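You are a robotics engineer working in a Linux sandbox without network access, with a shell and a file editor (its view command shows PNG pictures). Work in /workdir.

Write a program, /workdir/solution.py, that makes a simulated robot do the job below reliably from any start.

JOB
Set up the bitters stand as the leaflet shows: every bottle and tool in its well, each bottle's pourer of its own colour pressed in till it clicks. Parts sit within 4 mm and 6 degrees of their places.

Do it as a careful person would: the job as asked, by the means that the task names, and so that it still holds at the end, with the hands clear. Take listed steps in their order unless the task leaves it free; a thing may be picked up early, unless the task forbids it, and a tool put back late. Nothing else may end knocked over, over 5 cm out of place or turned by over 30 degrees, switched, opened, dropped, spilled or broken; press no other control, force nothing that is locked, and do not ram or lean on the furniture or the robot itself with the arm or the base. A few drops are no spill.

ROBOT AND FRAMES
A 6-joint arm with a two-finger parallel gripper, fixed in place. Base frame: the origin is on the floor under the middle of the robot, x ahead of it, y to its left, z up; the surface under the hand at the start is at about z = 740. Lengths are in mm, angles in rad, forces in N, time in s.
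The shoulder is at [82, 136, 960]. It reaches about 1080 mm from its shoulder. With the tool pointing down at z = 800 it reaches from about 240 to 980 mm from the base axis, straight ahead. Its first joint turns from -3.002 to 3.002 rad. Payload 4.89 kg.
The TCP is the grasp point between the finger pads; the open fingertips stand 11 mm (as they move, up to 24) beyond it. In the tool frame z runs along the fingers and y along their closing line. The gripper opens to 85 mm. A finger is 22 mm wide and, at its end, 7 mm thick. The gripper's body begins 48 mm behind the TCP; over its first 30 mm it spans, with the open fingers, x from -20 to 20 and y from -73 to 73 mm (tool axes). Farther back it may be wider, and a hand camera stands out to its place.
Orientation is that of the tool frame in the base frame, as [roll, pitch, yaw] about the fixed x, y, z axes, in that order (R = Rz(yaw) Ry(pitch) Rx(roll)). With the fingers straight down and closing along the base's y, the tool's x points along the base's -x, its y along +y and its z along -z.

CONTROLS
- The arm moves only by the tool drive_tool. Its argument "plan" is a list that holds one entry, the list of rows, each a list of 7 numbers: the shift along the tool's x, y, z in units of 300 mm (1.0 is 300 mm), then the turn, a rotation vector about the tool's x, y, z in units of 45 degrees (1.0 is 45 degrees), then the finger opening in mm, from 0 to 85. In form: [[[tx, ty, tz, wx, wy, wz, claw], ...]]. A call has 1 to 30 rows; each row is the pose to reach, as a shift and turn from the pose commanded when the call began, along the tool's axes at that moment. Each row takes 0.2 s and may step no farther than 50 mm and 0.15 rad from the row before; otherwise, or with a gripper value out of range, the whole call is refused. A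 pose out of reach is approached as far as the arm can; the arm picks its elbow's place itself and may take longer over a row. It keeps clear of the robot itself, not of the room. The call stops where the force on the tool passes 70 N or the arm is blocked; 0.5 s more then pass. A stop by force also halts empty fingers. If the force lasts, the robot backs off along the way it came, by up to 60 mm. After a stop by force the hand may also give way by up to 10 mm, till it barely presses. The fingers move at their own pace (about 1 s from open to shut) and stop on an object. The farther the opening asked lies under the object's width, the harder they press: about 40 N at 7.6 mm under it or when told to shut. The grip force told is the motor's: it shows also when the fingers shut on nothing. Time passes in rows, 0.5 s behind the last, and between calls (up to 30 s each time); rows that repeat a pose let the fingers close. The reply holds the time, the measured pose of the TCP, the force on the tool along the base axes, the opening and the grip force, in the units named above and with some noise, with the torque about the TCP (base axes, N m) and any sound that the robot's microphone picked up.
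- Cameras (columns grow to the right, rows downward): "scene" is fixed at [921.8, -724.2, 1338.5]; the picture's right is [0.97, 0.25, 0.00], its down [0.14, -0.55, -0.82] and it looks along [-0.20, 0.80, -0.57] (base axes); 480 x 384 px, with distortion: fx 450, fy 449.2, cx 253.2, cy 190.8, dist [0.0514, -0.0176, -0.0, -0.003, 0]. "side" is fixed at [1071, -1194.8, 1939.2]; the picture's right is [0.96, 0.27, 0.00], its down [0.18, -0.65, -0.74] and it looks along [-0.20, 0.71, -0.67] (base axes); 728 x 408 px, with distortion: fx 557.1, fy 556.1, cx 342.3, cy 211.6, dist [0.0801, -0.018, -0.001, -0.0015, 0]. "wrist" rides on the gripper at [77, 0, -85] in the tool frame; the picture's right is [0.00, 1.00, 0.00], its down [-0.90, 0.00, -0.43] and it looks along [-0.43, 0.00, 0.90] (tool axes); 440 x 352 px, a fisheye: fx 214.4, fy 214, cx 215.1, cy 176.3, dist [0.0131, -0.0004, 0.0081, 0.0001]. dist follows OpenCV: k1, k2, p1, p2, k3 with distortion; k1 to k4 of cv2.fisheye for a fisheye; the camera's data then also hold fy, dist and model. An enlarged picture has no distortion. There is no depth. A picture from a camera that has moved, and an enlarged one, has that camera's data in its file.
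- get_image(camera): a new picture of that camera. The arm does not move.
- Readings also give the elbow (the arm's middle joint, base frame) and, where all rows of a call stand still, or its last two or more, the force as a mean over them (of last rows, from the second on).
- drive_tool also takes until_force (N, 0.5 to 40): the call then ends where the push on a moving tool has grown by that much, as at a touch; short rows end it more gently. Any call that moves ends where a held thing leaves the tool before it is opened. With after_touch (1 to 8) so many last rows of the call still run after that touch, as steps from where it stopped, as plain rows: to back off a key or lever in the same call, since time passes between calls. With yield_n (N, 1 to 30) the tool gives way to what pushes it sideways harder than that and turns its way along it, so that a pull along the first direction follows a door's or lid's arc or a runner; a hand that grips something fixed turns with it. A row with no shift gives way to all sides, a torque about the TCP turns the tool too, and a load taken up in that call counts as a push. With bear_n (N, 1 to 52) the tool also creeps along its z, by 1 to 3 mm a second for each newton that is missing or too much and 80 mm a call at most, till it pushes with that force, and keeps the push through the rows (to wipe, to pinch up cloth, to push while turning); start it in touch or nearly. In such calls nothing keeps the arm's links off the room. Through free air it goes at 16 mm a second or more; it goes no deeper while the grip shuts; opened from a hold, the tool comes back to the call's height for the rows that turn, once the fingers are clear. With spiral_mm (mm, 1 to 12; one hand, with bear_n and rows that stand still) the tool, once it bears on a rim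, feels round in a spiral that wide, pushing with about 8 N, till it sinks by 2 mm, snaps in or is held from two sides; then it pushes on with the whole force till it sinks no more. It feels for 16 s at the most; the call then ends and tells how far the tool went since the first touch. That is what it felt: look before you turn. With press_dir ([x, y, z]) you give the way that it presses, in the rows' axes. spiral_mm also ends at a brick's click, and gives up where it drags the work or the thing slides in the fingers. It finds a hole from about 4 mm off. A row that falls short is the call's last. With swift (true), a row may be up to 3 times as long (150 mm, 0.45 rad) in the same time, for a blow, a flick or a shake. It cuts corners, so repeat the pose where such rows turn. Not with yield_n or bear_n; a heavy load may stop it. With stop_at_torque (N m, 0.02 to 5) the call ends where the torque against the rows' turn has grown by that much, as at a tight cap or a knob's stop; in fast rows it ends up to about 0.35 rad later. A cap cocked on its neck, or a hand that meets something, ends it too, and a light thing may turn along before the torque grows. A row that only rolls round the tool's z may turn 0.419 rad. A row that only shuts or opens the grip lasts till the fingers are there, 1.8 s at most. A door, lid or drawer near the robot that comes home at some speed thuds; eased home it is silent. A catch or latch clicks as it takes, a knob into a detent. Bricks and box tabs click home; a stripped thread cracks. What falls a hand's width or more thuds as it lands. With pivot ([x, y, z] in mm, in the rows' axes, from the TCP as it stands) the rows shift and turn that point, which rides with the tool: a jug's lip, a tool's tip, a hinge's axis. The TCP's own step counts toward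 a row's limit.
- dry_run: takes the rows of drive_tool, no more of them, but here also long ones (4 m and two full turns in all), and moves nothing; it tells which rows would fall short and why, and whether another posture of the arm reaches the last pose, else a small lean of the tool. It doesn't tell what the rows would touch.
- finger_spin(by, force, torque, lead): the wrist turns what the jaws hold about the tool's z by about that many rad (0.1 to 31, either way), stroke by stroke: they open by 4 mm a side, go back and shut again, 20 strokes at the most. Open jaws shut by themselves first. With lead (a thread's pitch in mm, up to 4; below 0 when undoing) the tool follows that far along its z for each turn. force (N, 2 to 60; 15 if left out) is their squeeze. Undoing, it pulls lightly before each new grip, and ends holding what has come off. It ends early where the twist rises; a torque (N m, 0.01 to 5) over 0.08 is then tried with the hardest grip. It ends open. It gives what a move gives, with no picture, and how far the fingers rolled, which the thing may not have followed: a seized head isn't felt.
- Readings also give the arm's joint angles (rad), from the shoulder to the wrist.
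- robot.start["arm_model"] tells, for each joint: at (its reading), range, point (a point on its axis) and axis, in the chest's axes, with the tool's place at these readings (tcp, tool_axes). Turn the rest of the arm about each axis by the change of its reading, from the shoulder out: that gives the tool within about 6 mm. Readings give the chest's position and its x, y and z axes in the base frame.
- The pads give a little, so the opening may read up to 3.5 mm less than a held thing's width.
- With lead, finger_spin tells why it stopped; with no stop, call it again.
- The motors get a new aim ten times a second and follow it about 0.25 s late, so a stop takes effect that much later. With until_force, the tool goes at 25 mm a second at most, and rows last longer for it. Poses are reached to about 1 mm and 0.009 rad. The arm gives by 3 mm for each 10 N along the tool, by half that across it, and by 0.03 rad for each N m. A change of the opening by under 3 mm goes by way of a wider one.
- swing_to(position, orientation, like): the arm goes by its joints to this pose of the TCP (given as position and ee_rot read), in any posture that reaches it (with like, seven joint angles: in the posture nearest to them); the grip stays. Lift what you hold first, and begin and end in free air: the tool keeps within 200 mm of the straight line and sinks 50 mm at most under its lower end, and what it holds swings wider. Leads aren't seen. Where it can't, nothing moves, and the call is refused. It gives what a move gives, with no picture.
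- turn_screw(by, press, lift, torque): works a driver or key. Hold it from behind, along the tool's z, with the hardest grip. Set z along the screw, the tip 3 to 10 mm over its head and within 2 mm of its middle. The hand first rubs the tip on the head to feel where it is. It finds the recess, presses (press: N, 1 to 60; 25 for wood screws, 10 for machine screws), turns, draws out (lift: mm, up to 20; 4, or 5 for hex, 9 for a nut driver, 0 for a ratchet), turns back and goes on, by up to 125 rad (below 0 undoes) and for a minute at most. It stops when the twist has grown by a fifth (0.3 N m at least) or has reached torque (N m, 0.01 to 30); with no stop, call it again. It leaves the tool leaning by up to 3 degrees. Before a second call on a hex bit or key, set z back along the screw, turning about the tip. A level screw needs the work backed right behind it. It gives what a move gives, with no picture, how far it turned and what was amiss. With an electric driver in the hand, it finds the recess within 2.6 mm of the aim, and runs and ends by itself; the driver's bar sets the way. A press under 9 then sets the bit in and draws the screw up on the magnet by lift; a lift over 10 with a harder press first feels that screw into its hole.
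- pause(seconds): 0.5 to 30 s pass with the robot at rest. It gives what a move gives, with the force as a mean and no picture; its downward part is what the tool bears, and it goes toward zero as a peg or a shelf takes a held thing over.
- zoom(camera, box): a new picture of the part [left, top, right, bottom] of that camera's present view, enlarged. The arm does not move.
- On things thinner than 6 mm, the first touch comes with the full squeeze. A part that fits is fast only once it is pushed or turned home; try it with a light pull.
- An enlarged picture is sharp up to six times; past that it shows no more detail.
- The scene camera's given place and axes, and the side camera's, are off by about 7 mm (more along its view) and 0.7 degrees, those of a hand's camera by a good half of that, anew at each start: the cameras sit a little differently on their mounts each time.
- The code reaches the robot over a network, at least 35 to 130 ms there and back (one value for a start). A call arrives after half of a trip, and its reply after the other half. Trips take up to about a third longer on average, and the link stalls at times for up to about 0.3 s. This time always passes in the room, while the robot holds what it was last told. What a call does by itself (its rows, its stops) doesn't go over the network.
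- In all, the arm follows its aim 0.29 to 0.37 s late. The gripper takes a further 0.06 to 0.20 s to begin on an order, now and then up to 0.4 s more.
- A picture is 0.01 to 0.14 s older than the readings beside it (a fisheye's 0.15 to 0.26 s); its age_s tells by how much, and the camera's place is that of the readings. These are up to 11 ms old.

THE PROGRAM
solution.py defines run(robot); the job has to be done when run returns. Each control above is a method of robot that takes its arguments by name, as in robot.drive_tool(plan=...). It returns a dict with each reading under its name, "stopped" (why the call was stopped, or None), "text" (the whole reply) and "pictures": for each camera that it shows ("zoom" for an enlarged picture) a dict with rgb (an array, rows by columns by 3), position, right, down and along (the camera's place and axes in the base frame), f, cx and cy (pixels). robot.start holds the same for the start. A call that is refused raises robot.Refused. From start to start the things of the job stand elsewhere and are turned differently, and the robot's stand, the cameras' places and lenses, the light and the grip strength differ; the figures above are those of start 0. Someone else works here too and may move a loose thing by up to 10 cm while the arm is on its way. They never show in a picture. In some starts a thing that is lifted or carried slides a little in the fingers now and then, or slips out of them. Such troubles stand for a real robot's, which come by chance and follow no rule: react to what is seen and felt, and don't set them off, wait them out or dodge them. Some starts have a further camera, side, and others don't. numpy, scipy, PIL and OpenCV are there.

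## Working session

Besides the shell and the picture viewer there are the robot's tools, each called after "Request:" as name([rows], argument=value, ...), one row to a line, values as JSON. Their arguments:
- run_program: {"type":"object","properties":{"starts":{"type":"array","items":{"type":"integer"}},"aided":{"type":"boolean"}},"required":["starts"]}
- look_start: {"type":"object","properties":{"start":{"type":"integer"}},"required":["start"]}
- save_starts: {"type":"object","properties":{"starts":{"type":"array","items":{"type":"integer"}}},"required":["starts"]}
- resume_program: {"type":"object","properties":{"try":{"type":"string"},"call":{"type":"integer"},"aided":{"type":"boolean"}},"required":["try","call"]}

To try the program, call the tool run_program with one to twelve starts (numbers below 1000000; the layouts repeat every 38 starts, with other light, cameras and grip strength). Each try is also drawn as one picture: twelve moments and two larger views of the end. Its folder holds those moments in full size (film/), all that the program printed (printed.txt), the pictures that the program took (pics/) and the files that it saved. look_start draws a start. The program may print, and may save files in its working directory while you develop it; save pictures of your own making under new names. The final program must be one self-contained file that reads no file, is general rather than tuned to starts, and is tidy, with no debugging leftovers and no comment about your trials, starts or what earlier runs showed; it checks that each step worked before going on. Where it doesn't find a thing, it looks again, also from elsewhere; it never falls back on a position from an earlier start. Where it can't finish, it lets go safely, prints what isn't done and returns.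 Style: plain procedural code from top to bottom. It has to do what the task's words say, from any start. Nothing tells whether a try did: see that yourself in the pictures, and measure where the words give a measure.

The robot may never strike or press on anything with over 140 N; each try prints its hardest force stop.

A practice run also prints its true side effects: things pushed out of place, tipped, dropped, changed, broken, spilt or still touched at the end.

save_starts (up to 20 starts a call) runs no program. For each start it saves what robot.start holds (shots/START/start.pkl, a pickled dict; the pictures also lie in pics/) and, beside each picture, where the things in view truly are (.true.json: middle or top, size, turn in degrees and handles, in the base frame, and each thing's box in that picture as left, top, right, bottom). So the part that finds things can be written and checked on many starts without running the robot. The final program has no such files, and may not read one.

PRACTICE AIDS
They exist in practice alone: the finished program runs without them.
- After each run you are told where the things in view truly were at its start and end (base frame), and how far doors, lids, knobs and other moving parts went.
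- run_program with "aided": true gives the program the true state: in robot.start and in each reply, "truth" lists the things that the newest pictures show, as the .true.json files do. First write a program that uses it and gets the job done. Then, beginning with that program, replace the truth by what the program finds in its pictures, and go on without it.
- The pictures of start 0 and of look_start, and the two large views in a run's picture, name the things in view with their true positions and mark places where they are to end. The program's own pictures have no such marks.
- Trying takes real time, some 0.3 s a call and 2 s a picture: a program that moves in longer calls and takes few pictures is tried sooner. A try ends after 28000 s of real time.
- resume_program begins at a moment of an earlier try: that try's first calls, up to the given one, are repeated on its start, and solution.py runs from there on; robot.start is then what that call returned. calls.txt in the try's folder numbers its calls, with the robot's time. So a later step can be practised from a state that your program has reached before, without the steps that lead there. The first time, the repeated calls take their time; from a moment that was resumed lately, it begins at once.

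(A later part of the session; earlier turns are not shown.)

```bash
cd /workdir; ls; wc -l src/*.py; cat mk.sh; cat src/a_geometry.py src/b_camera.py
```

```text
dev
mk.sh
mont.py
odd.py
pics
runs
shots
solution.py
src
start0
tr.sh
v
  294 src/a_geometry.py
   39 src/b_camera.py
  259 src/c_colours.py
  305 src/d_edges.py
  286 src/e_motion.py
  157 src/f_plans.py
  513 src/g_job.py
 1853 total
#!/bin/bash
cd /workdir; cat src/[a-y]_*.py dev/aid.py > solution.py; python3 -c "import ast;ast.parse(open('solution.py').read())"; date
"""Sets up the bitters stand in the leaflet's order: bottles, pourers, tools.

Lengths are in mm and angles in rad. A pose is a 4 x 4 matrix in the base frame. A part's own frame
has its origin in the middle of its foot and z along its axis; a pourer's spout bends towards -x.
"""
import contextlib
import functools
import heapq
import itertools
from collections import Counter

import cv2
import numpy as np
from scipy import ndimage
from scipy.spatial import ConvexHull
from scipy.spatial.transform import Rotation

# ---------------------------------------------------------------- the kit

TABLE = 740.0
UP = np.array([0.0, 0.0, 1.0])
COLOURS = ("orange", "green", "purple", "blue")
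TOOLS = ("thimble", "mister", "muddler")
PARTS = [c + " bottle" for c in COLOURS] + [c + " pourer" for c in COLOURS] + list(TOOLS)
ORDER = PARTS[:8] + ["muddler", "mister", "thimble"]  # the leaflet's steps

STAND_HEIGHT, WELL_FLOOR, BLOCK_HEIGHT, PLUG = 40.0, 8.0, 27.0, 18.0
WELLS = {"orange bottle": (-117, 38, 24), "green bottle": (-39, 38, 24), "purple bottle": (39, 38, 24),
         "blue bottle": (117, 38, 24), "thimble": (-78, -45, 21), "mister": (0, -45, 17),
         "muddler": (78, -45, 13)}  # x, y and radius in the stand's frame

# The outer profile of each round part as (height, radius), and the heights of its sharp rims.
PROFILE = {
    "bottle": [(0, 22.5), (2, 22.9), (78, 22.9), (86, 21.6), (93, 19), (104, 12.6), (125, 12.5)],
    "pourer": [(0, 6.9), (5, 8.7), (18.2, 8.9), (18.3, 14.9), (29, 15), (31, 9)],
    "thimble": [(0, 19.8), (76, 19.8), (77, 19.3)],
    "mister": [(0, 15.6), (2, 16), (70, 16), (76, 11.4), (100.5, 11.4), (102, 9.6)],
    "muddler": [(0, 12), (50, 12), (74, 9.1), (126, 10.6), (133, 9), (137, 5.2)],
}
RIMS = {"bottle": (0, 104, 125), "pourer": (0, 18.3, 29), "thimble": (0, 77), "mister": (0, 76, 102),
        "muddler": (0, 137)}
MIDDLE = {"bottle": 50, "pourer": 23.5, "thimble": 38.5, "mister": 90, "muddler": 68.5}  # of the coloured piece
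SPOUT = np.array([(0, 30, 4.8), (0, 46.5, 4.2), (-3.7, 57, 3.2), (-9, 64.4, 2.65)])  # x, z, radius

# The same parts as stacked cylinders (bottom, top, radius), for clearance and for lines of sight.
STACK = {
    "bottle": [(0, 87, 23), (87, 100, 19), (100, 125, 12.5)],
    "pourer": [(0, 18, 8.7), (18, 29, 15)],
    "thimble": [(0, 77, 20)],
    "mister": [(0, 75, 16), (75, 102, 11.4)],
    "muddler": [(0, 62, 12), (62, 137, 10.5)],
}


# ---------------------------------------------------------------- poses and solids

def kind_of(name):
    return name.split()[-1]


def unit(v):
    v = np.asarray(v, float)
    return v / (np.linalg.norm(v, axis=-1, keepdims=True) + 1e-12)


def wrap(angle):
    return (angle + np.pi) % (2 * np.pi) - np.pi


def pose(place=(0, 0, 0), turn=(0, 0, 0)):
    """A pose from a place and a rotation matrix or rotation vector."""
    T = np.eye(4)
    T[:3, :3] = turn if np.ndim(turn) == 2 else Rotation.from_rotvec(turn).as_matrix()
    T[:3, 3] = place
    return T


def shifted(T, by):
    return pose(T[:3, 3] + by, T[:3, :3])


def apply(T, points):
    return np.asarray(points, float) @ T[:3, :3].T + T[:3, 3]


def inverse(T):
    return pose(-T[:3, :3].T @ T[:3, 3], T[:3, :3].T)


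def heading(T):
    return np.arctan2(T[1, 0], T[0, 0])


def lean(T):
    return np.arccos(np.clip(T[2, 2], -1, 1))


def turn_between(a, b):
    """The shortest rotation vector that takes the direction a to b."""
    normal = np.cross(a, b)
    size = np.linalg.norm(normal)
    return (normal / size if size > 1e-9 else np.array([1.0, 0, 0])) * np.arctan2(size, np.dot(a, b))


def box(middle, half, turn=(0, 0, 0)):
    return "box", pose(middle, turn), np.array(half, float)


def rod(a, b, radius):
    a, b = np.array(a, float), np.array(b, float)
    half = np.array([radius, radius, np.linalg.norm(b - a) / 2])
    return "rod", pose((a + b) / 2, turn_between(UP, unit(b - a))), half


def moved(T, solids):
    return [(shape, T @ own, half) for shape, own, half in solids]


def solids_of(name, T):
    kind = kind_of(name)
    if kind == "stand":
        own = [box((0, 0, STAND_HEIGHT / 2), (155, 80, STAND_HEIGHT / 2))]
    elif kind == "block":
        own = [box((0, 0, BLOCK_HEIGHT / 2), (60, 60, BLOCK_HEIGHT / 2))]
    elif kind == "leaflet":
        own = [box((0, -26, 132), (210, 2.5, 150), (-0.49, 0, 0)), box((0, 0, 1.5), (210, 96.5, 1.5))]
    else:
        own = [rod((0, 0, low), (0, 0, high), radius) for low, high, radius in STACK[kind]]
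        if kind == "pourer":
            own += [rod((a[0], 0, a[1]), (b[0], 0, b[1]), a[2]) for a, b in zip(SPOUT, SPOUT[1:])]
    return moved(T, own)


def solids_but(world, *left_out):
    return [s for name, T in world.items() if name not in left_out for s in solids_of(name, T)]


def distance(solid, points):
    """How far each point is outside the solid (below 0: inside)."""
    shape, T, half = solid
    p = np.abs((points - T[:3, 3]) @ T[:3, :3])
    q = p - half if shape == "box" else np.stack([np.hypot(p[:, 0], p[:, 1]) - half[0], p[:, 2] - half[2]], 1)
    return np.sqrt((np.maximum(q, 0) ** 2).sum(1)) + np.minimum(q.max(1), 0)


def first_hit(solids, eye, points):
    """Where the sight line to each point first meets a solid: 0 at the eye, 1 at the point, inf if never."""
    first, lines = np.full(len(points), np.inf), points - eye
    ways = unit(lines)
    for shape, T, half in solids:
        to = T[:3, 3] - eye
        near = np.flatnonzero(ways @ to > np.sqrt(to @ to - half @ half) if to @ to > half @ half else first > 0)
        if not len(near):
            continue
        o, d = -to @ T[:3, :3], lines[near] @ T[:3, :3] + 1e-9
        middle, spread = -o / d, np.abs(half / d)
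        enter, leave = (middle - spread).max(1), (middle + spread).min(1)
        if shape == "rod":
            a, b = d[:, 0] ** 2 + d[:, 1] ** 2, d[:, :2] @ o[:2]
            root = np.sqrt(np.maximum(b * b - a * (o[:2] @ o[:2] - half[0] ** 2), 0))
            enter, leave = np.maximum(enter, (-b - root) / a), np.minimum(leave, (-b + root) / a)
        first[near] = np.where((enter < leave) & (enter > 0), np.minimum(first[near], enter), first[near])
    return first


def skin(solid, spacing):
    """Points on the surface of a solid."""
    shape, T, half = solid
    steps = [np.linspace(-h, h, int(np.ceil(2 * h / spacing)) + 1) for h in half]
    if shape == "box":
        p = np.stack(np.meshgrid(*steps), -1).reshape(-1, 3)
        return apply(T, p[(np.abs(p) > half - 1e-6).any(1)])
    rings = [(half[0], z) for z in steps[2]]
    rings += [(r, z) for r in np.arange(half[0] - spacing, 0, -spacing) for z in (-half[2], half[2])]
    p = [(r * np.cos(a), r * np.sin(a), z) for r, z in rings
         for a in np.linspace(0, 2 * np.pi, max(8, int(2 * np.pi * r / spacing)), endpoint=False)]
    return apply(T, p)


# ---------------------------------------------------------------- the hand

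def tip_reach(opening):
    """How far the fingertips stand beyond the TCP: their links swing on an arc."""
    return np.sqrt(57.5 ** 2 - (opening / 2 - 5.7) ** 2) - 33


def hand_solids(opening):
    """The gripper with its camera, in the tool frame; the two pads come first."""
    tip, y = tip_reach(opening), opening / 2
    swing = np.arctan2(37, 44) - np.arcsin((y - 5.7) / 57.5)
    knuckle, heel = np.array([y + 7.5, tip - 44.5]), np.array([y + 25.5, tip - 51])
    crank = np.array([30.6, -83.5]) + 31.7 * np.array([np.cos(swing - 0.12), np.sin(swing - 0.12)])
    links = [((y + 8, tip - 24), knuckle, 11, 5), (knuckle, heel, 13.5, 6), (heel, crank, 13.5, 6),
             ((13.2, -77.5), knuckle, 19.5, 6), ((30.6, -83.5), crank, 12, 6)]
    solids = [box((0, side * (y + 3.75), tip - 18.75), (11, 3.75, 18.75)) for side in (-1, 1)]
    for side in (-1, 1):
        for a, b, width, thick in links:
            a, b = np.array([0, side * a[0], a[1]]), np.array([0, side * b[0], b[1]])
            half = (width, thick, np.linalg.norm(b - a) / 2 + thick * 0.8)
            solids.append(box((a + b) / 2, half, turn_between(UP, unit(b - a))))
    return solids + [box((0, 0, -80), (22, 38, 16)), rod((0, 0, -88), (0, 0, -150), 39),
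                     box((-39, 0, -97), (12, 18, 19)), rod((30, 0, -115), (80, 0, -100), 8),
                     box((83, 0, -98), (13, 13, 12), (0, -0.445, 0))]


@functools.cache
def hand_skin(opening):
    solids = hand_solids(opening)
    return np.vstack([skin(s, 4) for s in solids[:2]] + [skin(s, 9) for s in solids[2:]])


def tool_pose(place, yaw, tilt=0.0):
    """Fingers down and closing level, the camera on the side of yaw; tilt swings the body to that side."""
    c, s = np.cos(yaw), np.sin(yaw)
    return pose(place, np.array([[c, s, 0], [s, -c, 0], [0, 0, -1]])) @ pose(turn=(0, -tilt, 0))


# ---------------------------------------------------------------- the arm

SHOULDER = np.array([60.0, 0.0, 960.0])
UPPER_ARM, FOREARM, SIDE_STEP, WRIST_STEP, HAND = 425.0, 392.0, 134.0, 100.0, 242.1


def arm_points(q):
    """Elbow, the two wrist centres, the arm's side direction and the tool's pose for the angles
    (base, shoulder, elbow, slope of the wrist link, wrist, roll)."""
    out, side = np.array([np.cos(q[0]), np.sin(q[0]), 0]), np.array([-np.sin(q[0]), np.cos(q[0]), 0])
    elbow = SHOULDER + SIDE_STEP * side + UPPER_ARM * (np.sin(q[1]) * out + np.cos(q[1]) * UP)
    inner = elbow + FOREARM * (np.sin(q[1] + q[2]) * out + np.cos(q[1] + q[2]) * UP)
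    link = np.cos(q[3]) * out + np.sin(q[3]) * UP
    outer = inner + WRIST_STEP * link
    z = np.cos(q[4]) * side + np.sin(q[4]) * np.cross(side, link)
    x = -np.cos(q[5]) * link - np.sin(q[5]) * np.cross(z, link)
    return elbow, inner, outer, side, pose(outer + HAND * z, np.c_[x, np.cross(z, x), z])


def angles_for(T, spare=0.0):
    """The angles of arm_points that reach a pose with room to spare, or None."""
    x, z = T[:3, 0], T[:3, 2]
    outer = T[:3, 3] - HAND * z - SHOULDER
    if np.hypot(outer[0], outer[1]) < 200 + 40 * spare:
        return None
    base = np.arctan2(outer[1], outer[0]) - np.arcsin(SIDE_STEP / np.hypot(outer[0], outer[1]))
    out, side = np.array([np.cos(base), np.sin(base), 0]), np.array([-np.sin(base), np.cos(base), 0])
    link = unit(np.cross(z, side))
    inner = outer - WRIST_STEP * link
    r, h = inner @ out, inner[2]
    bend = np.arccos(np.clip((r * r + h * h - UPPER_ARM ** 2 - FOREARM ** 2) / (2 * UPPER_ARM * FOREARM), -1, 1))
    shoulder = np.arctan2(r, h) - np.arctan2(FOREARM * np.sin(bend), UPPER_ARM + FOREARM * np.cos(bend))
    q = np.array([base, shoulder, bend, np.arctan2(link[2], link @ out), np.arccos(z @ side),
                  np.arctan2(np.cross(x, link) @ z, -link @ x)])
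    fits = (0.15 + 0.15 * spare < bend < 2.6 - 0.1 * spare and abs(q[3]) < 1.4 - 0.1 * spare
            and abs(q[4] - np.pi / 2) < 1.2 - 0.1 * spare and abs(q[5]) < 3.04 - 0.06 * spare)
    return q if fits else None


def roll_at(T):
    q = angles_for(T)
    return 0.0 if q is None else q[5]


def arm_solids(q):
    elbow, inner, outer, side, T = arm_points(q)
    link, z = unit(outer - inner), T[:3, 2]
    return [rod(outer - 60 * z, outer + 95 * z, 45), rod(inner - 60 * link, outer, 45),
            rod(inner - 190 * side, inner, 45), rod(elbow - 127 * side, inner - 127 * side, 50),
            rod(SHOULDER + SIDE_STEP * side, elbow, 62)]


def clearance(T, points, solids, limit=40.0, table=True):
    """The least distance, up to limit, between points that ride with the tool and the solids or the table."""
    points = apply(T, points)
    low, high = points.min(0), points.max(0)
    least = min(limit, low[2] - TABLE + 6) if table else limit
    for solid in solids:
        span = np.abs(solid[1][:3, :3]) @ solid[2] + least
        near = (np.abs(points - solid[1][:3, 3]) < span).all(1) if (
            (solid[1][:3, 3] - span < high) & (solid[1][:3, 3] + span > low)).all() else None
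        if near is not None and near.any():
            least = min(least, distance(solid, points[near]).min())
        if least < 0:
            break
    return least


def arm_is_clear(q, solids):
    """Whether the wrist and forearm keep well off the solids and the table."""
    for _, T, half in arm_solids(q)[:4]:
        spine = T[:3, 3] + np.linspace(-1, 1, int(half[2] / 12))[:, None] * (half[2] - 15) * T[:3, 2]
        if spine[:, 2].min() < TABLE + half[0] + 20:
            return False
        if clearance(np.eye(4), spine, solids, half[0] + 20) < half[0] + 18:
            return False
    return True


# ---------------------------------------------------------------- cameras

def camera_pose(picture):
    """The pose that the robot gives for a picture's camera: x right, y down, z along its view."""
    u, _, v = np.linalg.svd(np.array([picture["right"], picture["down"], picture["along"]]).T)
    return pose(picture["position"], u @ v)


def project(view, points):
    """The pixels of points in a view; points behind the camera land far outside of it."""
    T = view["pose"]
    p = (np.asarray(points, float) - T[:3, 3]) @ T[:3, :3]
    a = p[..., :2] / np.maximum(p[..., 2:], 1e-3)
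    r = np.linalg.norm(a, axis=-1, keepdims=True) + 1e-9
    if view.get("model") == "fisheye":
        t, k = np.arctan(r), view["dist"]
        a = a / r * t * (1 + k[0] * t ** 2 + k[1] * t ** 4 + k[2] * t ** 6 + k[3] * t ** 8)
    elif view.get("model"):
        k, s = view["dist"], np.minimum(r, 1.2) ** 2
        x, y = np.clip(a[..., :1], -2, 2), np.clip(a[..., 1:], -2, 2)
        a = a * (1 + k[0] * s + k[1] * s * s) + np.concatenate(
            [2 * k[2] * x * y + k[3] * (s + 2 * x * x), k[2] * (s + 2 * y * y) + 2 * k[3] * x * y], -1)
    pixels = a * [view["f"], view.get("fy", view["f"])] + [view["cx"], view["cy"]]
    return np.where(p[..., 2:] > 1, np.clip(pixels, -1e4, 1e4), -1e4)


def in_frame(view, pixels, border=2):
    rows, columns = view["rgb"].shape[:2]
    return ((pixels >= border) & (pixels <= [columns - 1 - border, rows - 1 - border])).all(-1)


def sample(image, pixels):
    """The image's values at an array of pixels."""
    flat = pixels.reshape(-1, 2).astype(np.float32)
    padded = np.vstack([flat, np.zeros((256 - len(flat) % 256, 2), np.float32)]).reshape(-1, 256, 2)
    values = cv2.remap(image, padded, None, cv2.INTER_LINEAR)
    return values.reshape(-1, *image.shape[2:])[:len(flat)].reshape(pixels.shape[:-1] + image.shape[2:])
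```

```bash
cd /workdir; cat src/c_colours.py
```

```text
# ---------------------------------------------------------------- finding things by colour

HUES = {"orange": (4, 25, 0.3), "vivid": (4, 27, 0.68), "wood": (25, 64, 0.17), "gold": (37, 58, 0.42),
        "green": (70, 140, 0.2), "blue": (207, 240, 0.24), "purple": (252, 296, 0.2)}  # degrees, least saturation
SHADES = tuple(HUES) + ("white", "black", "any")


def ramp(values, low, high):
    return np.clip((values - low) / (high - low), 0, 1)


def grid(xs, ys, z):
    return np.stack(np.meshgrid(xs, ys, [z], indexing="ij"), -1).reshape(-1, 3).astype(float)


def in_sight(view, points, solids):
    """The points' pixels, and which of them the view shows."""
    pixels = project(view, points)
    seen = in_frame(view, pixels)
    if view.get("model") == "fisheye":
        seen &= np.linalg.norm(pixels - [view["cx"], view["cy"]], axis=1) < 1.05 * view["f"]
    seen[seen] = first_hit(solids + view["robot"], view["pose"][:3, 3], points[seen]) > 0.995
    return pixels, seen


def table_grey(view, world):
    """The bare table's colour in a view, which is the reference for its cast and brightness."""
    tones = view["rgb"][::6, ::6].reshape(-1, 3)
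    if "stand" in world:
        points = apply(world["stand"], grid(np.arange(-400, 400, 7), np.arange(-260, 260, 7), 0.5))
        points = points[np.min([distance(solids_of(name, T)[0], points) for name, T in world.items()], 0) < 70]
        pixels, seen = in_sight(view, points, solids_but(world))
        if seen.sum() > 40:
            tones = sample(view["rgb"], pixels[seen])
        elif view.get("usual grey") is not None:
            return view["usual grey"]
    tones = tones[tones.min(1) >= min(25, np.median(tones.min(1)))] + 1.0
    cast = np.median(tones / tones[:, 1:2], 0)
    plain = np.abs(tones / tones[:, 1:2] - cast).max(1)
    return np.clip(cast, 0.8, 1.3) * np.percentile(tones[plain <= np.percentile(plain, 70), 1], 55)


def sort_colours(view, world):
    """Gives the view a map of how much each pixel has of each of SHADES."""
    grey = table_grey(view, world)
    hue, saturation, value = cv2.split(cv2.cvtColor((view["rgb"] / grey).astype(np.float32), cv2.COLOR_RGB2HSV))
    burnt = ramp(view["rgb"][..., 0].astype(np.float32), 235, 252)
    hue -= burnt * (hue < 120) * (7 + np.maximum(hue - 60, 0))  # where red is burnt out, things look too green
    maps = [ramp(hue, low - 2, low + 2) * ramp(-hue, -high - 2, -high + 2) * ramp(saturation - least, -0.07, 0.05)
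            * ramp(value, 0.2, 0.3) for low, high, least in HUES.values()]
    room = np.clip(255 / grey[1] - 1, 0.04, 0.26)
    maps.append(ramp(view["rgb"][..., 1] / grey[1], 1 + 0.35 * room, 1 + 0.85 * room) * ramp(-saturation, -0.24, -0.16))
    view["shades"] = np.stack(maps + [ramp(-value, -0.5, -0.3), np.ones_like(value)], -1).astype(np.float32)
    return view


def shades_at(views, points, solids):
    """The mean of SHADES at each point over the views that show it."""
    total, count = np.zeros((len(points), len(SHADES)), np.float32), np.full(len(points), 0.3)
    for view in views:
        pixels, seen = in_sight(view, points, solids)
        total[seen] += sample(view["shades"], pixels[seen])
        count += seen
    return total / count[:, None]


def marks_of(name):
    """What shows where on a fixed thing: a list of (points in its own frame, shade, weight)."""
    def ring(x, y, z):
        return joined(border(x, y, z, 20))[0]
    if name == "stand":
        labels = [(grid(WELLS[colour + " bottle"][0] + np.arange(-24, 25, 12), (-8, 4), STAND_HEIGHT), colour, 0.2)
                  for colour in COLOURS[1:]]
        return labels + [(ring(147, 72, STAND_HEIGHT), "wood", 0.7), (ring(165, 90, STAND_HEIGHT), "wood", -0.7)]
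    if name == "block":
        return [(np.vstack([ring(54, 54, BLOCK_HEIGHT), ring(15, 15, BLOCK_HEIGHT)]), "white", 1.0),
                (ring(68, 68, BLOCK_HEIGHT), "white", -0.8), (grid((-35, 35), (-35, 35), BLOCK_HEIGHT), "white", -0.3)]
    face = solids_of(name, np.eye(4))[0][1] @ pose((0, -3, 0), (np.pi / 2, 0, 0))
    inside = np.vstack([grid(np.arange(-200, 201, 40), (-142, -120, 125), 0), grid((-200, 200), (-70, 0, 70), 0)])
    outside = np.vstack([grid(np.arange(-200, 201, 40), [162], 0), grid((-222, 222), (-140, -70, 0, 70, 140), 0)])
    return [(apply(face, inside), "white", 1.0), (apply(face, inside), "wood", 0.5), (apply(face, outside), "white", -0.5),
            (grid(np.arange(-200, 201, 40), [-108], 0), "white", -0.6)]


def climb(score, T, moves, rounds=4):
    """Improves a pose by trying the moves (functions of a pose and a step) with ever smaller steps."""
    best = score(T)
    for step in 0.5 ** np.arange(rounds):
        for _ in range(6):
            before = best
            for move in moves:
                for trial in (move(T, step), move(T, -step)):
                    value = score(trial)
                    if value > best:
                        best, T = value, trial
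                        break
            if best == before:
                break
    return best, T


def slide(way):
    return lambda T, step: shifted(T, step * np.array(way, float))


def swivel(turn, height=0.0):
    """A move that turns a thing about a point of its axis; turn is in the base frame."""
    def move(T, step):
        pivot = apply(T, (0, 0, height))
        return pose(pivot, step * np.array(turn, float)) @ pose(-pivot) @ T
    return move


def find_fixed(name, views, solids, middle, span):
    """Yields places of the stand, the block or the leaflet near middle as (score, pose), the likeliest first."""
    marks, cell = marks_of(name), 12.0 if name == "leaflet" else 6.0
    edge = int(max(np.linalg.norm(points[:, :2], axis=1).max() for points, _, _ in marks) / cell) + 2
    steps = np.arange(-int(span / cell) - edge, int(span / cell) + edge + 1) * cell
    size, layers, options = len(steps) - 2 * edge, {}, []
    for z in {round(z) for points, _, _ in marks for z in points[:, 2]}:
        layer = shades_at(views, grid(middle[0] + steps, middle[1] + steps, TABLE + z + 1), solids)
        layers[z] = layer.T.reshape(-1, len(steps), len(steps)).copy()
    for yaw in np.arange(0, 2 * np.pi, 0.09):
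        votes = np.zeros((size, size), np.float32)
        for points, shade, weight in marks:
            for x, y, z in apply(pose(turn=(0, 0, yaw)), points):
                i, j = edge + round(x / cell), edge + round(y / cell)
                votes += layers[round(z)][SHADES.index(shade), i:i + size, j:j + size] * (weight / len(points))
        peaks = np.argwhere(votes == ndimage.maximum_filter(votes, 15))
        for i, j in peaks[np.argsort(-votes[tuple(peaks.T)])[:4]]:
            options.append((votes[i, j], (middle[0] + steps[edge + i], middle[1] + steps[edge + j], TABLE), yaw))
    options.sort(reverse=True)
    while options:
        _, place, yaw = options[0]
        yield climb(lambda T: fixed_score(name, T, views, solids), pose(place, (0, 0, yaw)),
                    [slide((4, 0, 0)), slide((0, 4, 0)), swivel((0, 0, 0.03))], rounds=2)
        options = [(vote, other, turn) for vote, other, turn in options
                   if np.linalg.norm(np.subtract(other, place)) > 60 or name != "block" and abs(wrap(turn - yaw)) > 0.4]


def fixed_score(name, T, views, solids):
    marks = marks_of(name)
    shades = shades_at(views, apply(T, np.vstack([points for points, _, _ in marks])) + UP, solids)
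    pieces = np.split(shades, np.cumsum([len(points) for points, _, _ in marks])[:-1])
    return sum(weight * piece[:, SHADES.index(shade)].mean() for piece, (_, shade, weight) in zip(pieces, marks))


def shades_of(name):
    """The shade of each piece of a part's STACK, and which piece is the telling one."""
    colour = name.split()[0]
    return {"bottle": ([colour, colour], 0), "pourer": (["black", colour], 1), "thimble": (["orange"], 0),
            "mister": (["white", "gold"], 1), "muddler": (["orange", "orange"], 0)}[kind_of(name)]


def middle_of(name, T):
    return apply(T, (0, 0, MIDDLE[kind_of(name)]))


def lookalikes(name, shade, world):
    """The solids of other things that show a shade too."""
    solids = [box((WELLS[colour + " bottle"][0], -2, STAND_HEIGHT), (34, 13, 1)) for colour in COLOURS if colour == shade]
    names = [other for other in world if other != name and (
        other == "leaflet" or (other, shade) == ("block", "white") or other in PARTS and shade in shades_of(other)[0])]
    return moved(world["stand"], solids) + [solid for other in names for solid in solids_of(other, world[other])]


@functools.cache
def rims_of(kind):
    """Points on the two rims of each of a part's cylinders."""
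    ring = np.array([(np.cos(a), np.sin(a), z) for z in (-1, 1) for a in np.arange(16) * np.pi / 8])
    return np.array([apply(T, ring * half) for _, T, half in solids_of(kind, np.eye(4))])


def likeness(name, middle, views, world, size=56):
    """Returns a function that tells, from 0 to 1, how well the part at a pose near middle accounts for the
    colours in the views; it gives NaN where they would hardly show it."""
    (shades, telling), rims = shades_of(name), rims_of(kind_of(name))
    cell = 2 * {"pourer": 38, "thimble": 66, "mister": 110}.get(kind_of(name), 95) / size
    steps = (np.arange(size) - size / 2) * cell
    others, frames, tables = solids_but(world, name), [], []
    alike = {shade: lookalikes(name, shade, world) for shade in shades}
    in_neck = kind_of(name) == "pourer" and middle[2] > TABLE + 110
    for view in views:
        eye = view["pose"][:3, 3]
        facing = pose(eye, turn_between(UP, unit(middle - eye))) @ np.diag([1, 1, np.linalg.norm(middle - eye), 1])
        points = apply(facing, grid(steps, steps, 1))
        pixels, seen = in_sight(view, points, others)
        if seen.sum() < 50:
            continue
        found = dict(zip(SHADES, sample(view["shades"], pixels).T))
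        glare = np.maximum(found["wood"], found["white"])
        table = np.zeros((len(rims) + 1, len(points), 3), np.float32)  # by cylinder: hits, what is due, area
        for piece, shade in enumerate(shades):
            fresh = np.isinf(first_hit(alike[shade], eye, points))
            hit = found[shade] * (0.6 + 0.4 * found["vivid"] if name == "orange bottle" else 1)
            worth = np.where(fresh | in_neck, 1, 0.1)
            due = np.maximum(found[shade], 1 - 0.7 * glare) - (1 - worth) * found[shade]
            weight = 1 if shade == shades[telling] else 0 if in_neck else 0.4
            table[piece] = weight * np.c_[hit * worth, due, np.ones(len(points))]
            if piece == telling:
                clean = shade not in ("orange", "gold") or np.isinf(first_hit(solids_of("stand", world["stand"]), eye, points))
                table[-1, :, 1] = 0.6 * found[shade] * fresh * clean
        frames.append(np.linalg.inv(facing))
        tables.append(table * seen[:, None])
    if not tables:
        return lambda T: np.nan
    frames, tables, heights = np.array(frames), np.concatenate(tables, 1), rims[..., 2].mean(1)
    eyes = np.linalg.inv(frames)[:, :3, 3]

    def score(T):
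        p = apply(T, rims.reshape(-1, 3)) @ frames[:, :3, :3].transpose(0, 2, 1) + frames[:, None, :3, 3]
        corners = (p[..., 1::-1] / p[..., 2:] / cell + size / 2).reshape(len(frames), len(rims), -1, 2)
        corners = np.ascontiguousarray(np.clip(corners, -500, 500) * 16, np.int32)
        labels = np.full((len(frames), size, size), len(rims), np.uint8)
        for label, outlines, level in zip(labels, corners, (eyes - T[:3, 3]) @ T[:3, 2]):
            for piece in np.argsort(-np.abs(heights - level)):
                cv2.fillConvexPoly(label, cv2.convexHull(outlines[piece]), int(piece), shift=4)
        hits, due, area = tables[labels.ravel(), np.arange(labels.size)].sum(0)
        return hits / max(due, 0.4 * area) if area > 60 else np.nan
    return score


def floor_under(world, place):
    """The height of the stand, the block or the table at a place."""
    for name, height in (("stand", STAND_HEIGHT), ("block", BLOCK_HEIGHT)):
        if name in world and distance(solids_of(name, world[name])[0], np.array([[*place[:2], TABLE + 9]]))[0] < 0:
            return TABLE + height
    return TABLE


def standing(name, place, world, yaw=0.0):
    """The pose of a part that stands at a place: on whatever is there, or in the hole or neck that is there."""
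    sockets = [(apply(world["stand"], (x, y, WELL_FLOOR)), radius - STACK[kind_of(name)][0][2] + 5)
               for x, y, radius in WELLS.values() if radius > STACK[kind_of(name)][0][2]]
    if kind_of(name) == "pourer":
        sockets = [(apply(T, (0, 0, 125 - PLUG)), 7) for other, T in world.items()
                   if kind_of(other) == "bottle" and lean(T) < 0.1] + sockets
        if "block" in world:
            sockets += [(hole, 9) for hole in apply(world["block"], grid((-35, 35), (-35, 35), BLOCK_HEIGHT - PLUG))]
    heights = [socket[2] for socket, reach in sockets if np.linalg.norm(socket[:2] - place[:2]) < reach]
    return pose((place[0], place[1], (heights + [floor_under(world, place)])[0]), (0, 0, yaw))


def fallen(name, place, world):
    """Poses of a part with its middle over a place: first those that lean on an edge, last those that lie flat."""
    kind, poses = kind_of(name), []
    widest, length = max(radius for _, _, radius in STACK[kind]), STACK[kind][-1][1]
    rests = [(0.65, 22), (1.17, 16), (1.75, 15)] if kind == "pourer" else [
        (0.7, None), (1.15, None), (2.0, None), (2.4, None), (np.pi / 2, widest)]  # tilt, height of the middle
    for (tilt, height), yaw in itertools.product(rests, np.arange(12) * np.pi / 6):
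        T = pose((place[0], place[1], 0), (0, 0, yaw)) @ pose(turn=(0, tilt, 0)) @ pose(-MIDDLE[kind] * UP)
        low, high = sorted(apply(T, [(0, 0, 0), length * UP]), key=lambda end: end[2])
        if height:
            poses.append(shifted(T, (floor_under(world, place) + height) * UP))
        elif floor_under(world, high + 25 * unit(high - low)) > floor_under(world, low):
            poses.append(shifted(T, (floor_under(world, low) + widest * np.sin(tilt) - low[2]) * UP))
    return poses
```

```bash
cd /workdir; cat src/d_edges.py
```

```text
# ---------------------------------------------------------------- exact poses from edges

def circle(x, y, z, radius, spacing):
    """Points on a level circle, with their tangents."""
    a = np.linspace(0, 2 * np.pi, max(12, int(2 * np.pi * radius / spacing)), endpoint=False)
    return (np.c_[x + radius * np.cos(a), y + radius * np.sin(a), z + 0 * a], np.c_[-np.sin(a), np.cos(a), 0 * a])


def line(a, b, spacing):
    a, b = np.array(a, float), np.array(b, float)
    count = max(1, int(np.linalg.norm(b - a) / spacing))
    return a + (np.arange(count)[:, None] + 0.5) / count * (b - a), np.tile(unit(b - a), (count, 1))


def border(x, y, z, spacing):
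    """The sides of a level rectangle, clockwise."""
    corners = [(-x, -y, z), (-x, y, z), (x, y, z), (x, -y, z)]
    return [line(a, b, spacing) for a, b in zip(corners, corners[1:] + corners[:1])]


def joined(pieces):
    return np.vstack([p for p, _ in pieces]), np.vstack([t for _, t in pieces])


def spout_outline(eye):
    pieces = []
    for a, b in zip(SPOUT, SPOUT[1:]):
        points, tangents = line((a[0], 0, a[1]), (b[0], 0, b[1]), 1.0)
        radii = np.interp(points[:, 2], SPOUT[:, 1], SPOUT[:, 2])[:, None]
        across = np.cross(tangents, unit(points - eye))
        if np.linalg.norm(across[0]) > 0.2:
            pieces += [(points + side * radii * unit(across), tangents) for side in (-1, 1)]
    end = pose((SPOUT[-1, 0], 0, SPOUT[-1, 1]), turn_between(UP, tangents[0]))
    points, tangents = circle(0, 0, 0, SPOUT[-1, 2], 0.8)
    own_eye = apply(inverse(end), eye)
    seen = (own_eye[2] > 0) | (points @ own_eye > 0)
    return pieces + [(apply(end, points[seen]), tangents[seen] @ end[:3, :3].T)]


def round_outline(kind, eye, with_spout):
    """The edges of a round part that an eye sees, all in the part's own frame."""
    heights, radii = np.array(PROFILE[kind], float).T
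    spacing = 1.5 if kind == "pourer" else 2.5
    pieces = [circle(0, 0, z, np.interp(z, heights, radii), spacing) for z in RIMS[kind]]
    pieces += [circle(0, 0, 125, 9.4, spacing)] if kind == "bottle" else []
    off_axis, bearing = np.hypot(eye[0], eye[1]) + 1e-6, np.arctan2(eye[1], eye[0])
    slopes = np.diff(radii) / np.diff(heights)
    cosines = (radii[:-1] + slopes * (eye[2] - heights[:-1])) / off_axis  # where each cone turns from the eye
    for z0, z1, r0, r1, cosine in zip(heights, heights[1:], radii, radii[1:], cosines):
        if abs(cosine) < 0.95:
            for a in (bearing - np.arccos(cosine), bearing + np.arccos(cosine)):
                x, y = np.cos(a), np.sin(a)
                pieces.append(line((r0 * x, r0 * y, z0), (r1 * x, r1 * y, z1), spacing))
    for z, r, below, above in zip(heights[1:], radii[1:], cosines, cosines[1:]):
        if z not in RIMS[kind]:
            points, tangents = circle(0, 0, z, r, spacing)
            facing = points[:, :2] @ eye[:2] / (r * off_axis)
            on_edge = (facing > below) != (facing > above)
            pieces.append((points[on_edge], tangents[on_edge]))
    points, tangents = joined(pieces)
    seen = np.ones(len(points), bool)
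    if kind == "pourer" and with_spout:
        seen = first_hit(solids_of(kind, np.eye(4))[2:], eye, points) > 1
        points, tangents = joined([(points[seen], tangents[seen])] + spout_outline(eye))
    ray = points[:, None] + unit(eye - points)[:, None] * np.geomspace(1, 140, 40)[:, None]
    inside = np.hypot(ray[..., 0], ray[..., 1]) < np.interp(ray[..., 2], heights + 0.01, radii, 0, 0) - 0.3
    seen = ~inside.any(1)
    return points[seen], tangents[seen]


def outline(name, eye, with_spout=False):
    """Points on a thing's visible edges and their tangents, in its own frame."""
    kind = kind_of(name)
    if kind == "stand":
        return joined([circle(x, y, STAND_HEIGHT, r, 3) for x, y, r in WELLS.values()] + border(155, 80, STAND_HEIGHT, 8))
    if kind == "block":
        holes = [circle(x, y, z, 9.5, 4) for x, y, z in grid((-35, 35), (-35, 35), BLOCK_HEIGHT)]
        return joined(holes + border(60, 60, BLOCK_HEIGHT, 6))
    if kind == "leaflet":
        corners = apply(solids_of(name, np.eye(4))[0][1], [(x, -2.5, z) for x, z in
                                                           ((210, 140), (210, -150), (-210, -150), (-210, 140))])
        return joined([line(a, b, 8) for a, b in zip(corners, corners[1:])])
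    return round_outline(kind, eye, with_spout)


def find_edges(name, T, view, others, reach, with_spout=False):
    """For each visible outline point: its place, the direction across the edge, how far along that the
    picture's edge lies, whether there is one, and the size of a pixel there."""
    eye = view["pose"][:3, 3]
    points, tangents = outline(name, apply(inverse(T), eye), with_spout)
    points, tangents = apply(T, points), tangents @ T[:3, :3].T
    across = unit(np.cross(points - eye, tangents))
    seen = in_frame(view, project(view, points), 4)
    for side in (-1, 1):
        seen &= first_hit(others + view["robot"], eye, points + side * across) > 0.99
    points, across = points[seen], across[seen]
    if not len(points):
        return points, across, np.zeros(0), np.zeros(0, bool), np.zeros(0)
    pixel = 1 / np.linalg.norm(project(view, points + across) - project(view, points), axis=1)
    reach = max(reach, 1.5 * np.median(pixel))
    steps = np.linspace(-reach, reach, 25) * 1.2
    step = steps[1] - steps[0]
    blur = max(0.7, 0.8 * step / np.median(pixel))
    tones = sample(cv2.GaussianBlur(view["lab"], (0, 0), blur),
                   project(view, points[:, None] + across[:, None] * steps[:, None]))
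    slope = (tones[:, 4:] - tones[:, :-4]) * (blur * pixel / (4 * step))[:, None, None]
    strength = np.linalg.norm(slope, axis=2)
    if name == "stand":
        in_well = np.abs(apply(inverse(T), points)[:, :2] / [155, 80]).max(1) < 0.99
        strength[in_well] = np.maximum(slope[in_well, :, 0], 0)
    elif name not in PARTS:
        strength = np.maximum(slope[..., 0], 0)
    steps = steps[2:-2]
    before, here, after = strength[:, :-2], strength[:, 1:-1], strength[:, 2:]
    peaks = np.where((here >= before) & (here > after), here * np.exp(-(steps[1:-1] / reach) ** 2), 0)
    row, best = np.arange(len(points)), peaks.argmax(1)
    a, b, c = before[row, best], here[row, best], after[row, best]
    offset = steps[best + 1] + step * np.clip((c - a) / (2 * (2 * b - a - c) + 1e-6), -0.5, 0.5)
    return points, across, offset, peaks[row, best] > 0.5, pixel


def robust_solve(rows, values, noise, prior, drift, tolerance):
    """Least squares that plays down values more than tolerance off; prior holds drift + answer near 0."""
    x = np.zeros(rows.shape[1])
    for widen in (4, 2, 1.5, 1, 1, 1):
        weight = 1 / noise ** 2 / (1 + ((values - rows @ x) / (tolerance * widen)) ** 2) ** 2
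        normal = rows.T @ (rows * weight[:, None]) + np.diag(prior ** -2.0)
        x = np.linalg.solve(normal, rows.T @ (values * weight) - drift / prior ** 2)
    return x


def fit_edges(name, T, views, others, freedom, reaches=(3, 2, 1.2, 0.8, 0.8), with_spout=False, spin=0.0):
    """Moves a pose till the thing's outline lies on the pictures' edges. freedom holds the shift and the turn to be
    expected, about the thing's own axes turned by spin. Returns the pose and the share of outline confirmed."""
    middle = pose((0, 0, MIDDLE.get(kind_of(name), 0)), (0, 0, spin))
    drift, share = np.zeros(6), 0.0
    for reach in reaches:
        found = [find_edges(name, T, view, others, reach, with_spout) for view in views]
        points, across, offset, good, pixel = (np.concatenate(column) for column in zip(*found))
        if good.sum() < 12:
            return T, 0.0
        share = np.sum(good & (np.abs(offset) < 0.3 + 0.8 * pixel)) / max(len(good), 40)
        own, way = apply(inverse(T @ middle), points[good]), across[good] @ (T @ middle)[:3, :3]
        x = robust_solve(np.c_[way, np.cross(own, way)], offset[good], 0.5 + 2 * pixel[good],
                         np.array(freedom, float), drift, 0.35 * reach + 0.5 * pixel[good])
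        T, drift = T @ middle @ pose(x[:3], x[3:]) @ inverse(middle), drift + x
    return T, share


def calibrate(stand, views, mounts):
    """Fits the stand's pose together with how each camera really sits on its mount."""
    cameras = sorted({view["camera"] for view in views})
    prior = np.array([50, 50, 0.2] + [7, 7, 14, 0.012, 0.012, 0.012] * len(cameras))
    drift = np.zeros(len(prior))
    for reach in (14, 10, 7, 4, 2.5, 1.5, 1.2, 1.2):
        rows, values, pixels, shares = [], [], [], {}
        for view in views:
            view["pose"] = view["given"] @ mounts[view["camera"]]
            points, across, offset, good, pixel = find_edges("stand", stand, view, [], reach)
            shares.setdefault(view["camera"], []).extend(good & (np.abs(offset) < 0.3 + 0.8 * pixel))
            row = np.zeros((len(points), len(prior)))
            row[:, :3] = np.c_[across[:, :2], np.cross(points - stand[:3, 3], across)[:, 2]]
            own, way = apply(inverse(view["pose"]), points), across @ view["pose"][:3, :3]
            first = 3 + 6 * cameras.index(view["camera"])
            row[:, first:first + 6] = -np.c_[way, np.cross(own, way)]
            rows.append(row[good])
            values.append(offset[good])
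            pixels.append(pixel[good])
        pixels = np.concatenate(pixels)
        x = robust_solve(np.vstack(rows), np.concatenate(values), 0.3 + pixels, prior, drift,
                         0.3 * reach + 0.3 * pixels)
        drift += x
        stand = pose(stand[:3, 3] + [x[0], x[1], 0], (0, 0, heading(stand) + x[2]))
        for camera, change in zip(cameras, x[3:].reshape(-1, 6)):
            mounts[camera] = mounts[camera] @ pose(change[:3], change[3:])
    return stand, {camera: np.mean(marks) if marks else 0.0 for camera, marks in shares.items()}


# ---------------------------------------------------------------- finding and measuring the parts

# What fit_edges may change: shifts along and turns about the thing's own axes.
ON_FLOOR, ANY_WAY, SHIFT_ONLY = (5, 5, 0.3, 1e-5, 1e-5, 1e-5), (4, 4, 4, 0.2, 0.2, 0.2), (1, 1, 1, 1e-5, 1e-5, 1e-5)


def aim_spout(name, T, views, others):
    """Turns a pourer about its axis till its spout's outline has the most contrast in the views."""
    yaws = np.arange(0, 2 * np.pi, np.pi / 90)
    support = np.zeros(len(yaws))
    for view in views:
        eye, tones = view["pose"][:3, 3], cv2.GaussianBlur(view["lab"], (0, 0), 1.0)
        as_seen = fit_edges(name, T, [view], others, SHIFT_ONLY, (1.2, 0.8))[0]
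        options = [as_seen @ pose(turn=(0, 0, yaw)) for yaw in yaws]
        outlines = [joined(spout_outline(apply(inverse(option), eye))) for option in options]
        points, tangents = joined([(apply(option, p), t @ option[:3, :3].T) for option, (p, t) in zip(options, outlines)])
        normals = np.cross(unit(points - eye), tangents)
        across, along = (np.linalg.norm(sample(tones, project(view, points + step))
                                        - sample(tones, project(view, points - step)), axis=1)
                         for step in 0.3 * unit([normals, np.cross(normals, points - eye)]))
        worth = ((across - along) / (across + along + 4) - 0.1) * np.linalg.norm(normals, axis=1)
        worth *= in_sight(view, points, others)[1]
        support += [piece.sum() for piece in np.split(worth, np.cumsum([len(p) for p, _ in outlines])[:-1])]
    support = ndimage.gaussian_filter1d(ndimage.zoom(support, 4, mode="grid-wrap", grid_mode=True), 4, mode="wrap")
    return T @ pose(turn=(0, 0, (support.argmax() - 1.5) * np.pi / 360))


def measure(name, place, views, world, rough=False):
    """The pose of a part near a place, standing or fallen, and how sure that is from 0 to 1: first from its
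    colours, then from its edges, and last from a pourer's spout. Returns (sureness, pose)."""
    upright, others, kind = standing(name, place, world), solids_but(world, name), kind_of(name)
    likely = likeness(name, middle_of(name, upright), views, world)
    ample = 0.7 if rough else {"bottle": 0.62, "mister": 0.38}.get(kind, 0.7)  # glass and gilt mirror other colours

    def colours(T):
        return np.nan_to_num(likely(T))

    def fitted(T, freedom, reaches, with_spout=False):
        T, share = fit_edges(name, T, views, others, freedom, reaches, with_spout)
        return share * min(1.0, colours(T) / ample), T

    def best_of(options, count, freedom):
        options = sorted(options, key=lambda option: -option[0])[:count]
        if kind == "pourer" and not rough:
            options = [fitted(aim_spout(name, T, views, others), freedom, (1.5, 1, 0.7), True) for _, T in options]
        return max(options, key=lambda option: option[0], default=(0, upright))

    def walk(way):
        return lambda T, step: standing(name, T[:3, 3] + step * np.array(way), world)
    starts = [climb(colours, upright, [walk((4, 0, 0)), walk((0, 4, 0))], rounds=3)[1]] + [upright] * (not rough)
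    options = [fitted(start, ON_FLOOR, (4, 3, 2, 1.2, 0.8)) for start in starts]
    if max(sureness for sureness, _ in options) < 0.8 and not rough:
        for way in circle(0, 0, 0, 1, 1)[0][::2]:
            options += [fitted(shifted(starts[0], 5 * way), ON_FLOOR, (3, 2, 1.2, 0.8)),
                        fitted(shifted(upright, 1.3 * way), ON_FLOOR, (1.2, 1.2, 0.8))]
    best = best_of(options, 1, ON_FLOOR)
    if best[0] > (0.82 if kind == "pourer" else 0.55):
        return best
    guesses = sorted(fallen(name, starts[0][:3, 3] if colours(starts[0]) > 0.4 else place, world), key=colours)
    moves = [slide(4 * way) for way in np.eye(3)] + [swivel(0.2 * way, MIDDLE[kind]) for way in np.eye(3)]
    options = [fitted(start, ANY_WAY, (4, 3, 3, 2, 2, 1.2, 0.8)[3 * rough:]) for guess in guesses[-2 if rough else -8:]
               for start in (guess, climb(colours, guess, moves, rounds=2)[1])[rough:]]
    options = [(sureness, T) for sureness, T in sorted(options, key=lambda option: -option[0])
               if 0.15 < lean(T) < (2.1 if kind == "pourer" else 2.7)
               and min(distance(solid, middle_of(name, T)[None])[0] for solid in others) > 7]
    options = [(sureness, T) for k, (sureness, T) in enumerate(options)
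               if all(T[:3, 2] @ other[:3, 2] < 0.985 for _, other in options[:k])]
    sureness, T = best_of(options, 3, ANY_WAY)
    return (sureness - 0.06, T) if sureness - 0.06 > best[0] and lean(T) > 0.15 else best


def fit_held(name, views, world, tool, pinch):
    """The pose of a part in the fingers, which may have slid or swung about the pinch. Returns (sureness, pose)."""
    start, others, (x, y, z) = world[name], solids_but(world, name), tool[:3, :3].T
    likely = likeness(name, middle_of(name, start), views, world)
    across = y @ start[:3, :3]
    freedom = (3, 0.7, 3, 0.02, 0.06, 0.04) if abs(across[2]) < 0.5 else (2, 2, 1, 0.1, 0.1, 0.04)

    def fitted(T):
        spin = np.arctan2(across[1], across[0]) - np.pi / 2  # turns the part's y to the closing line
        return fit_edges(name, T, views, others, freedom, (3, 3, 2, 2, 1.2, 0.8, 0.6), True, spin)[::-1]
    options = [fitted(start)]
    if options[0][0] < 0.8 or gap(options[0][1], start)[0] > 3:
        options.append(fitted(options[0][1]))
        swung = [swivel(y, pinch[2])(start, angle) for angle in (0, -0.12, 0.12, -0.25, 0.25, -0.5, 0.5)]
        guesses = swung[1:3] + [shifted(start, -sunk * UP) for sunk in range(6, 50, 6)] + [
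            climb(lambda T: np.nan_to_num(likely(T)), T, [slide(5 * x), slide(5 * z)], 3)[1] for T in swung]
        options += [(share - 0.05 - 0.2 * gap(T, start)[1], T) for share, T in map(fitted, guesses)]
    return max(options, key=lambda option: option[0])


def search_parts(names, views, world):
    """Looks for parts all round the stand and puts those that it finds into the world. Returns their scores."""
    xs, ys, levels = np.arange(-480, 481, 5), np.arange(-360, 361, 5), (14, 24, 50, 70, 90, 1)
    fixed, scores = solids_but(world, *PARTS), {}
    last_seen = {name: world.pop(name) for name in names if name in world}
    layers = np.array([shades_at(views, apply(world["stand"], grid(xs, ys, z)), fixed) for z in levels])
    layers = dict(zip(SHADES, layers.transpose(2, 0, 1).reshape(-1, len(levels), len(xs), len(ys))))
    pale = ndimage.gaussian_filter(layers["white"][-1] + layers["wood"][-1] - 0.4 * layers["any"][-1], 12)
    spans = {"bottle": [(0, 1, 2, 3), (1,), (3,)], "thimble": [(0, 2, 3), (1,), (3,)],
             "muddler": [(1, 2, 3, 4), (0,), (2,)], "mister": [(4,), (0,), (2,)],
             "pourer": [(1,), (0,), (2,)]}  # the levels that it fills standing, lying and lying on the stand
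    for name in sorted(names, key=lambda name: list(spans).index(kind_of(name))):
        shades, telling = shades_of(name)
        others, guesses, ranks = solids_but(world, "stand", "block", name), [], []
        for count, span in zip((6, 3, 3), spans[kind_of(name)]):
            votes = layers[shades[telling]][list(span)].mean(0) * (pale < 0)  # only over the grey table
            votes = ndimage.gaussian_filter(votes, STACK[kind_of(name)][telling][2] / 12)
            peaks = np.argwhere((votes == ndimage.maximum_filter(votes, 7)) & (votes > 0.1))
            peaks = [(votes[i, j], apply(world["stand"], (xs[i], ys[j], levels[span[0]]))) for i, j in peaks]
            peaks = sorted((peak for peak in peaks if clearance(pose(peak[1]), np.zeros((1, 3)), others) > 3),
                           key=lambda peak: -peak[0])
            guesses += [place for vote, place in peaks[:count] if vote > 0.45 * peaks[0][0]
                        and all(np.linalg.norm((place - old)[:2]) > 20 for old in guesses)]
        for place in guesses:
            upright = standing(name, place, world)
            score = likeness(name, middle_of(name, upright), views, world)
            ranks.append(np.nanmax([0] + [score(T) for T in [upright] + fallen(name, place, world)[-12::2]]))
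        found = [measure(name, guesses[k], views, world, rough=True) for k in np.argsort(ranks)[::-1][:3]
                 if ranks[k] > 0.7 * max(ranks)]
        scores[name], T = max(found, key=lambda option: option[0], default=(0, None))
        if scores[name] > 0.3:
            world[name] = T
    world.update({name: T for name, T in last_seen.items() if name not in world})
    return scores
```

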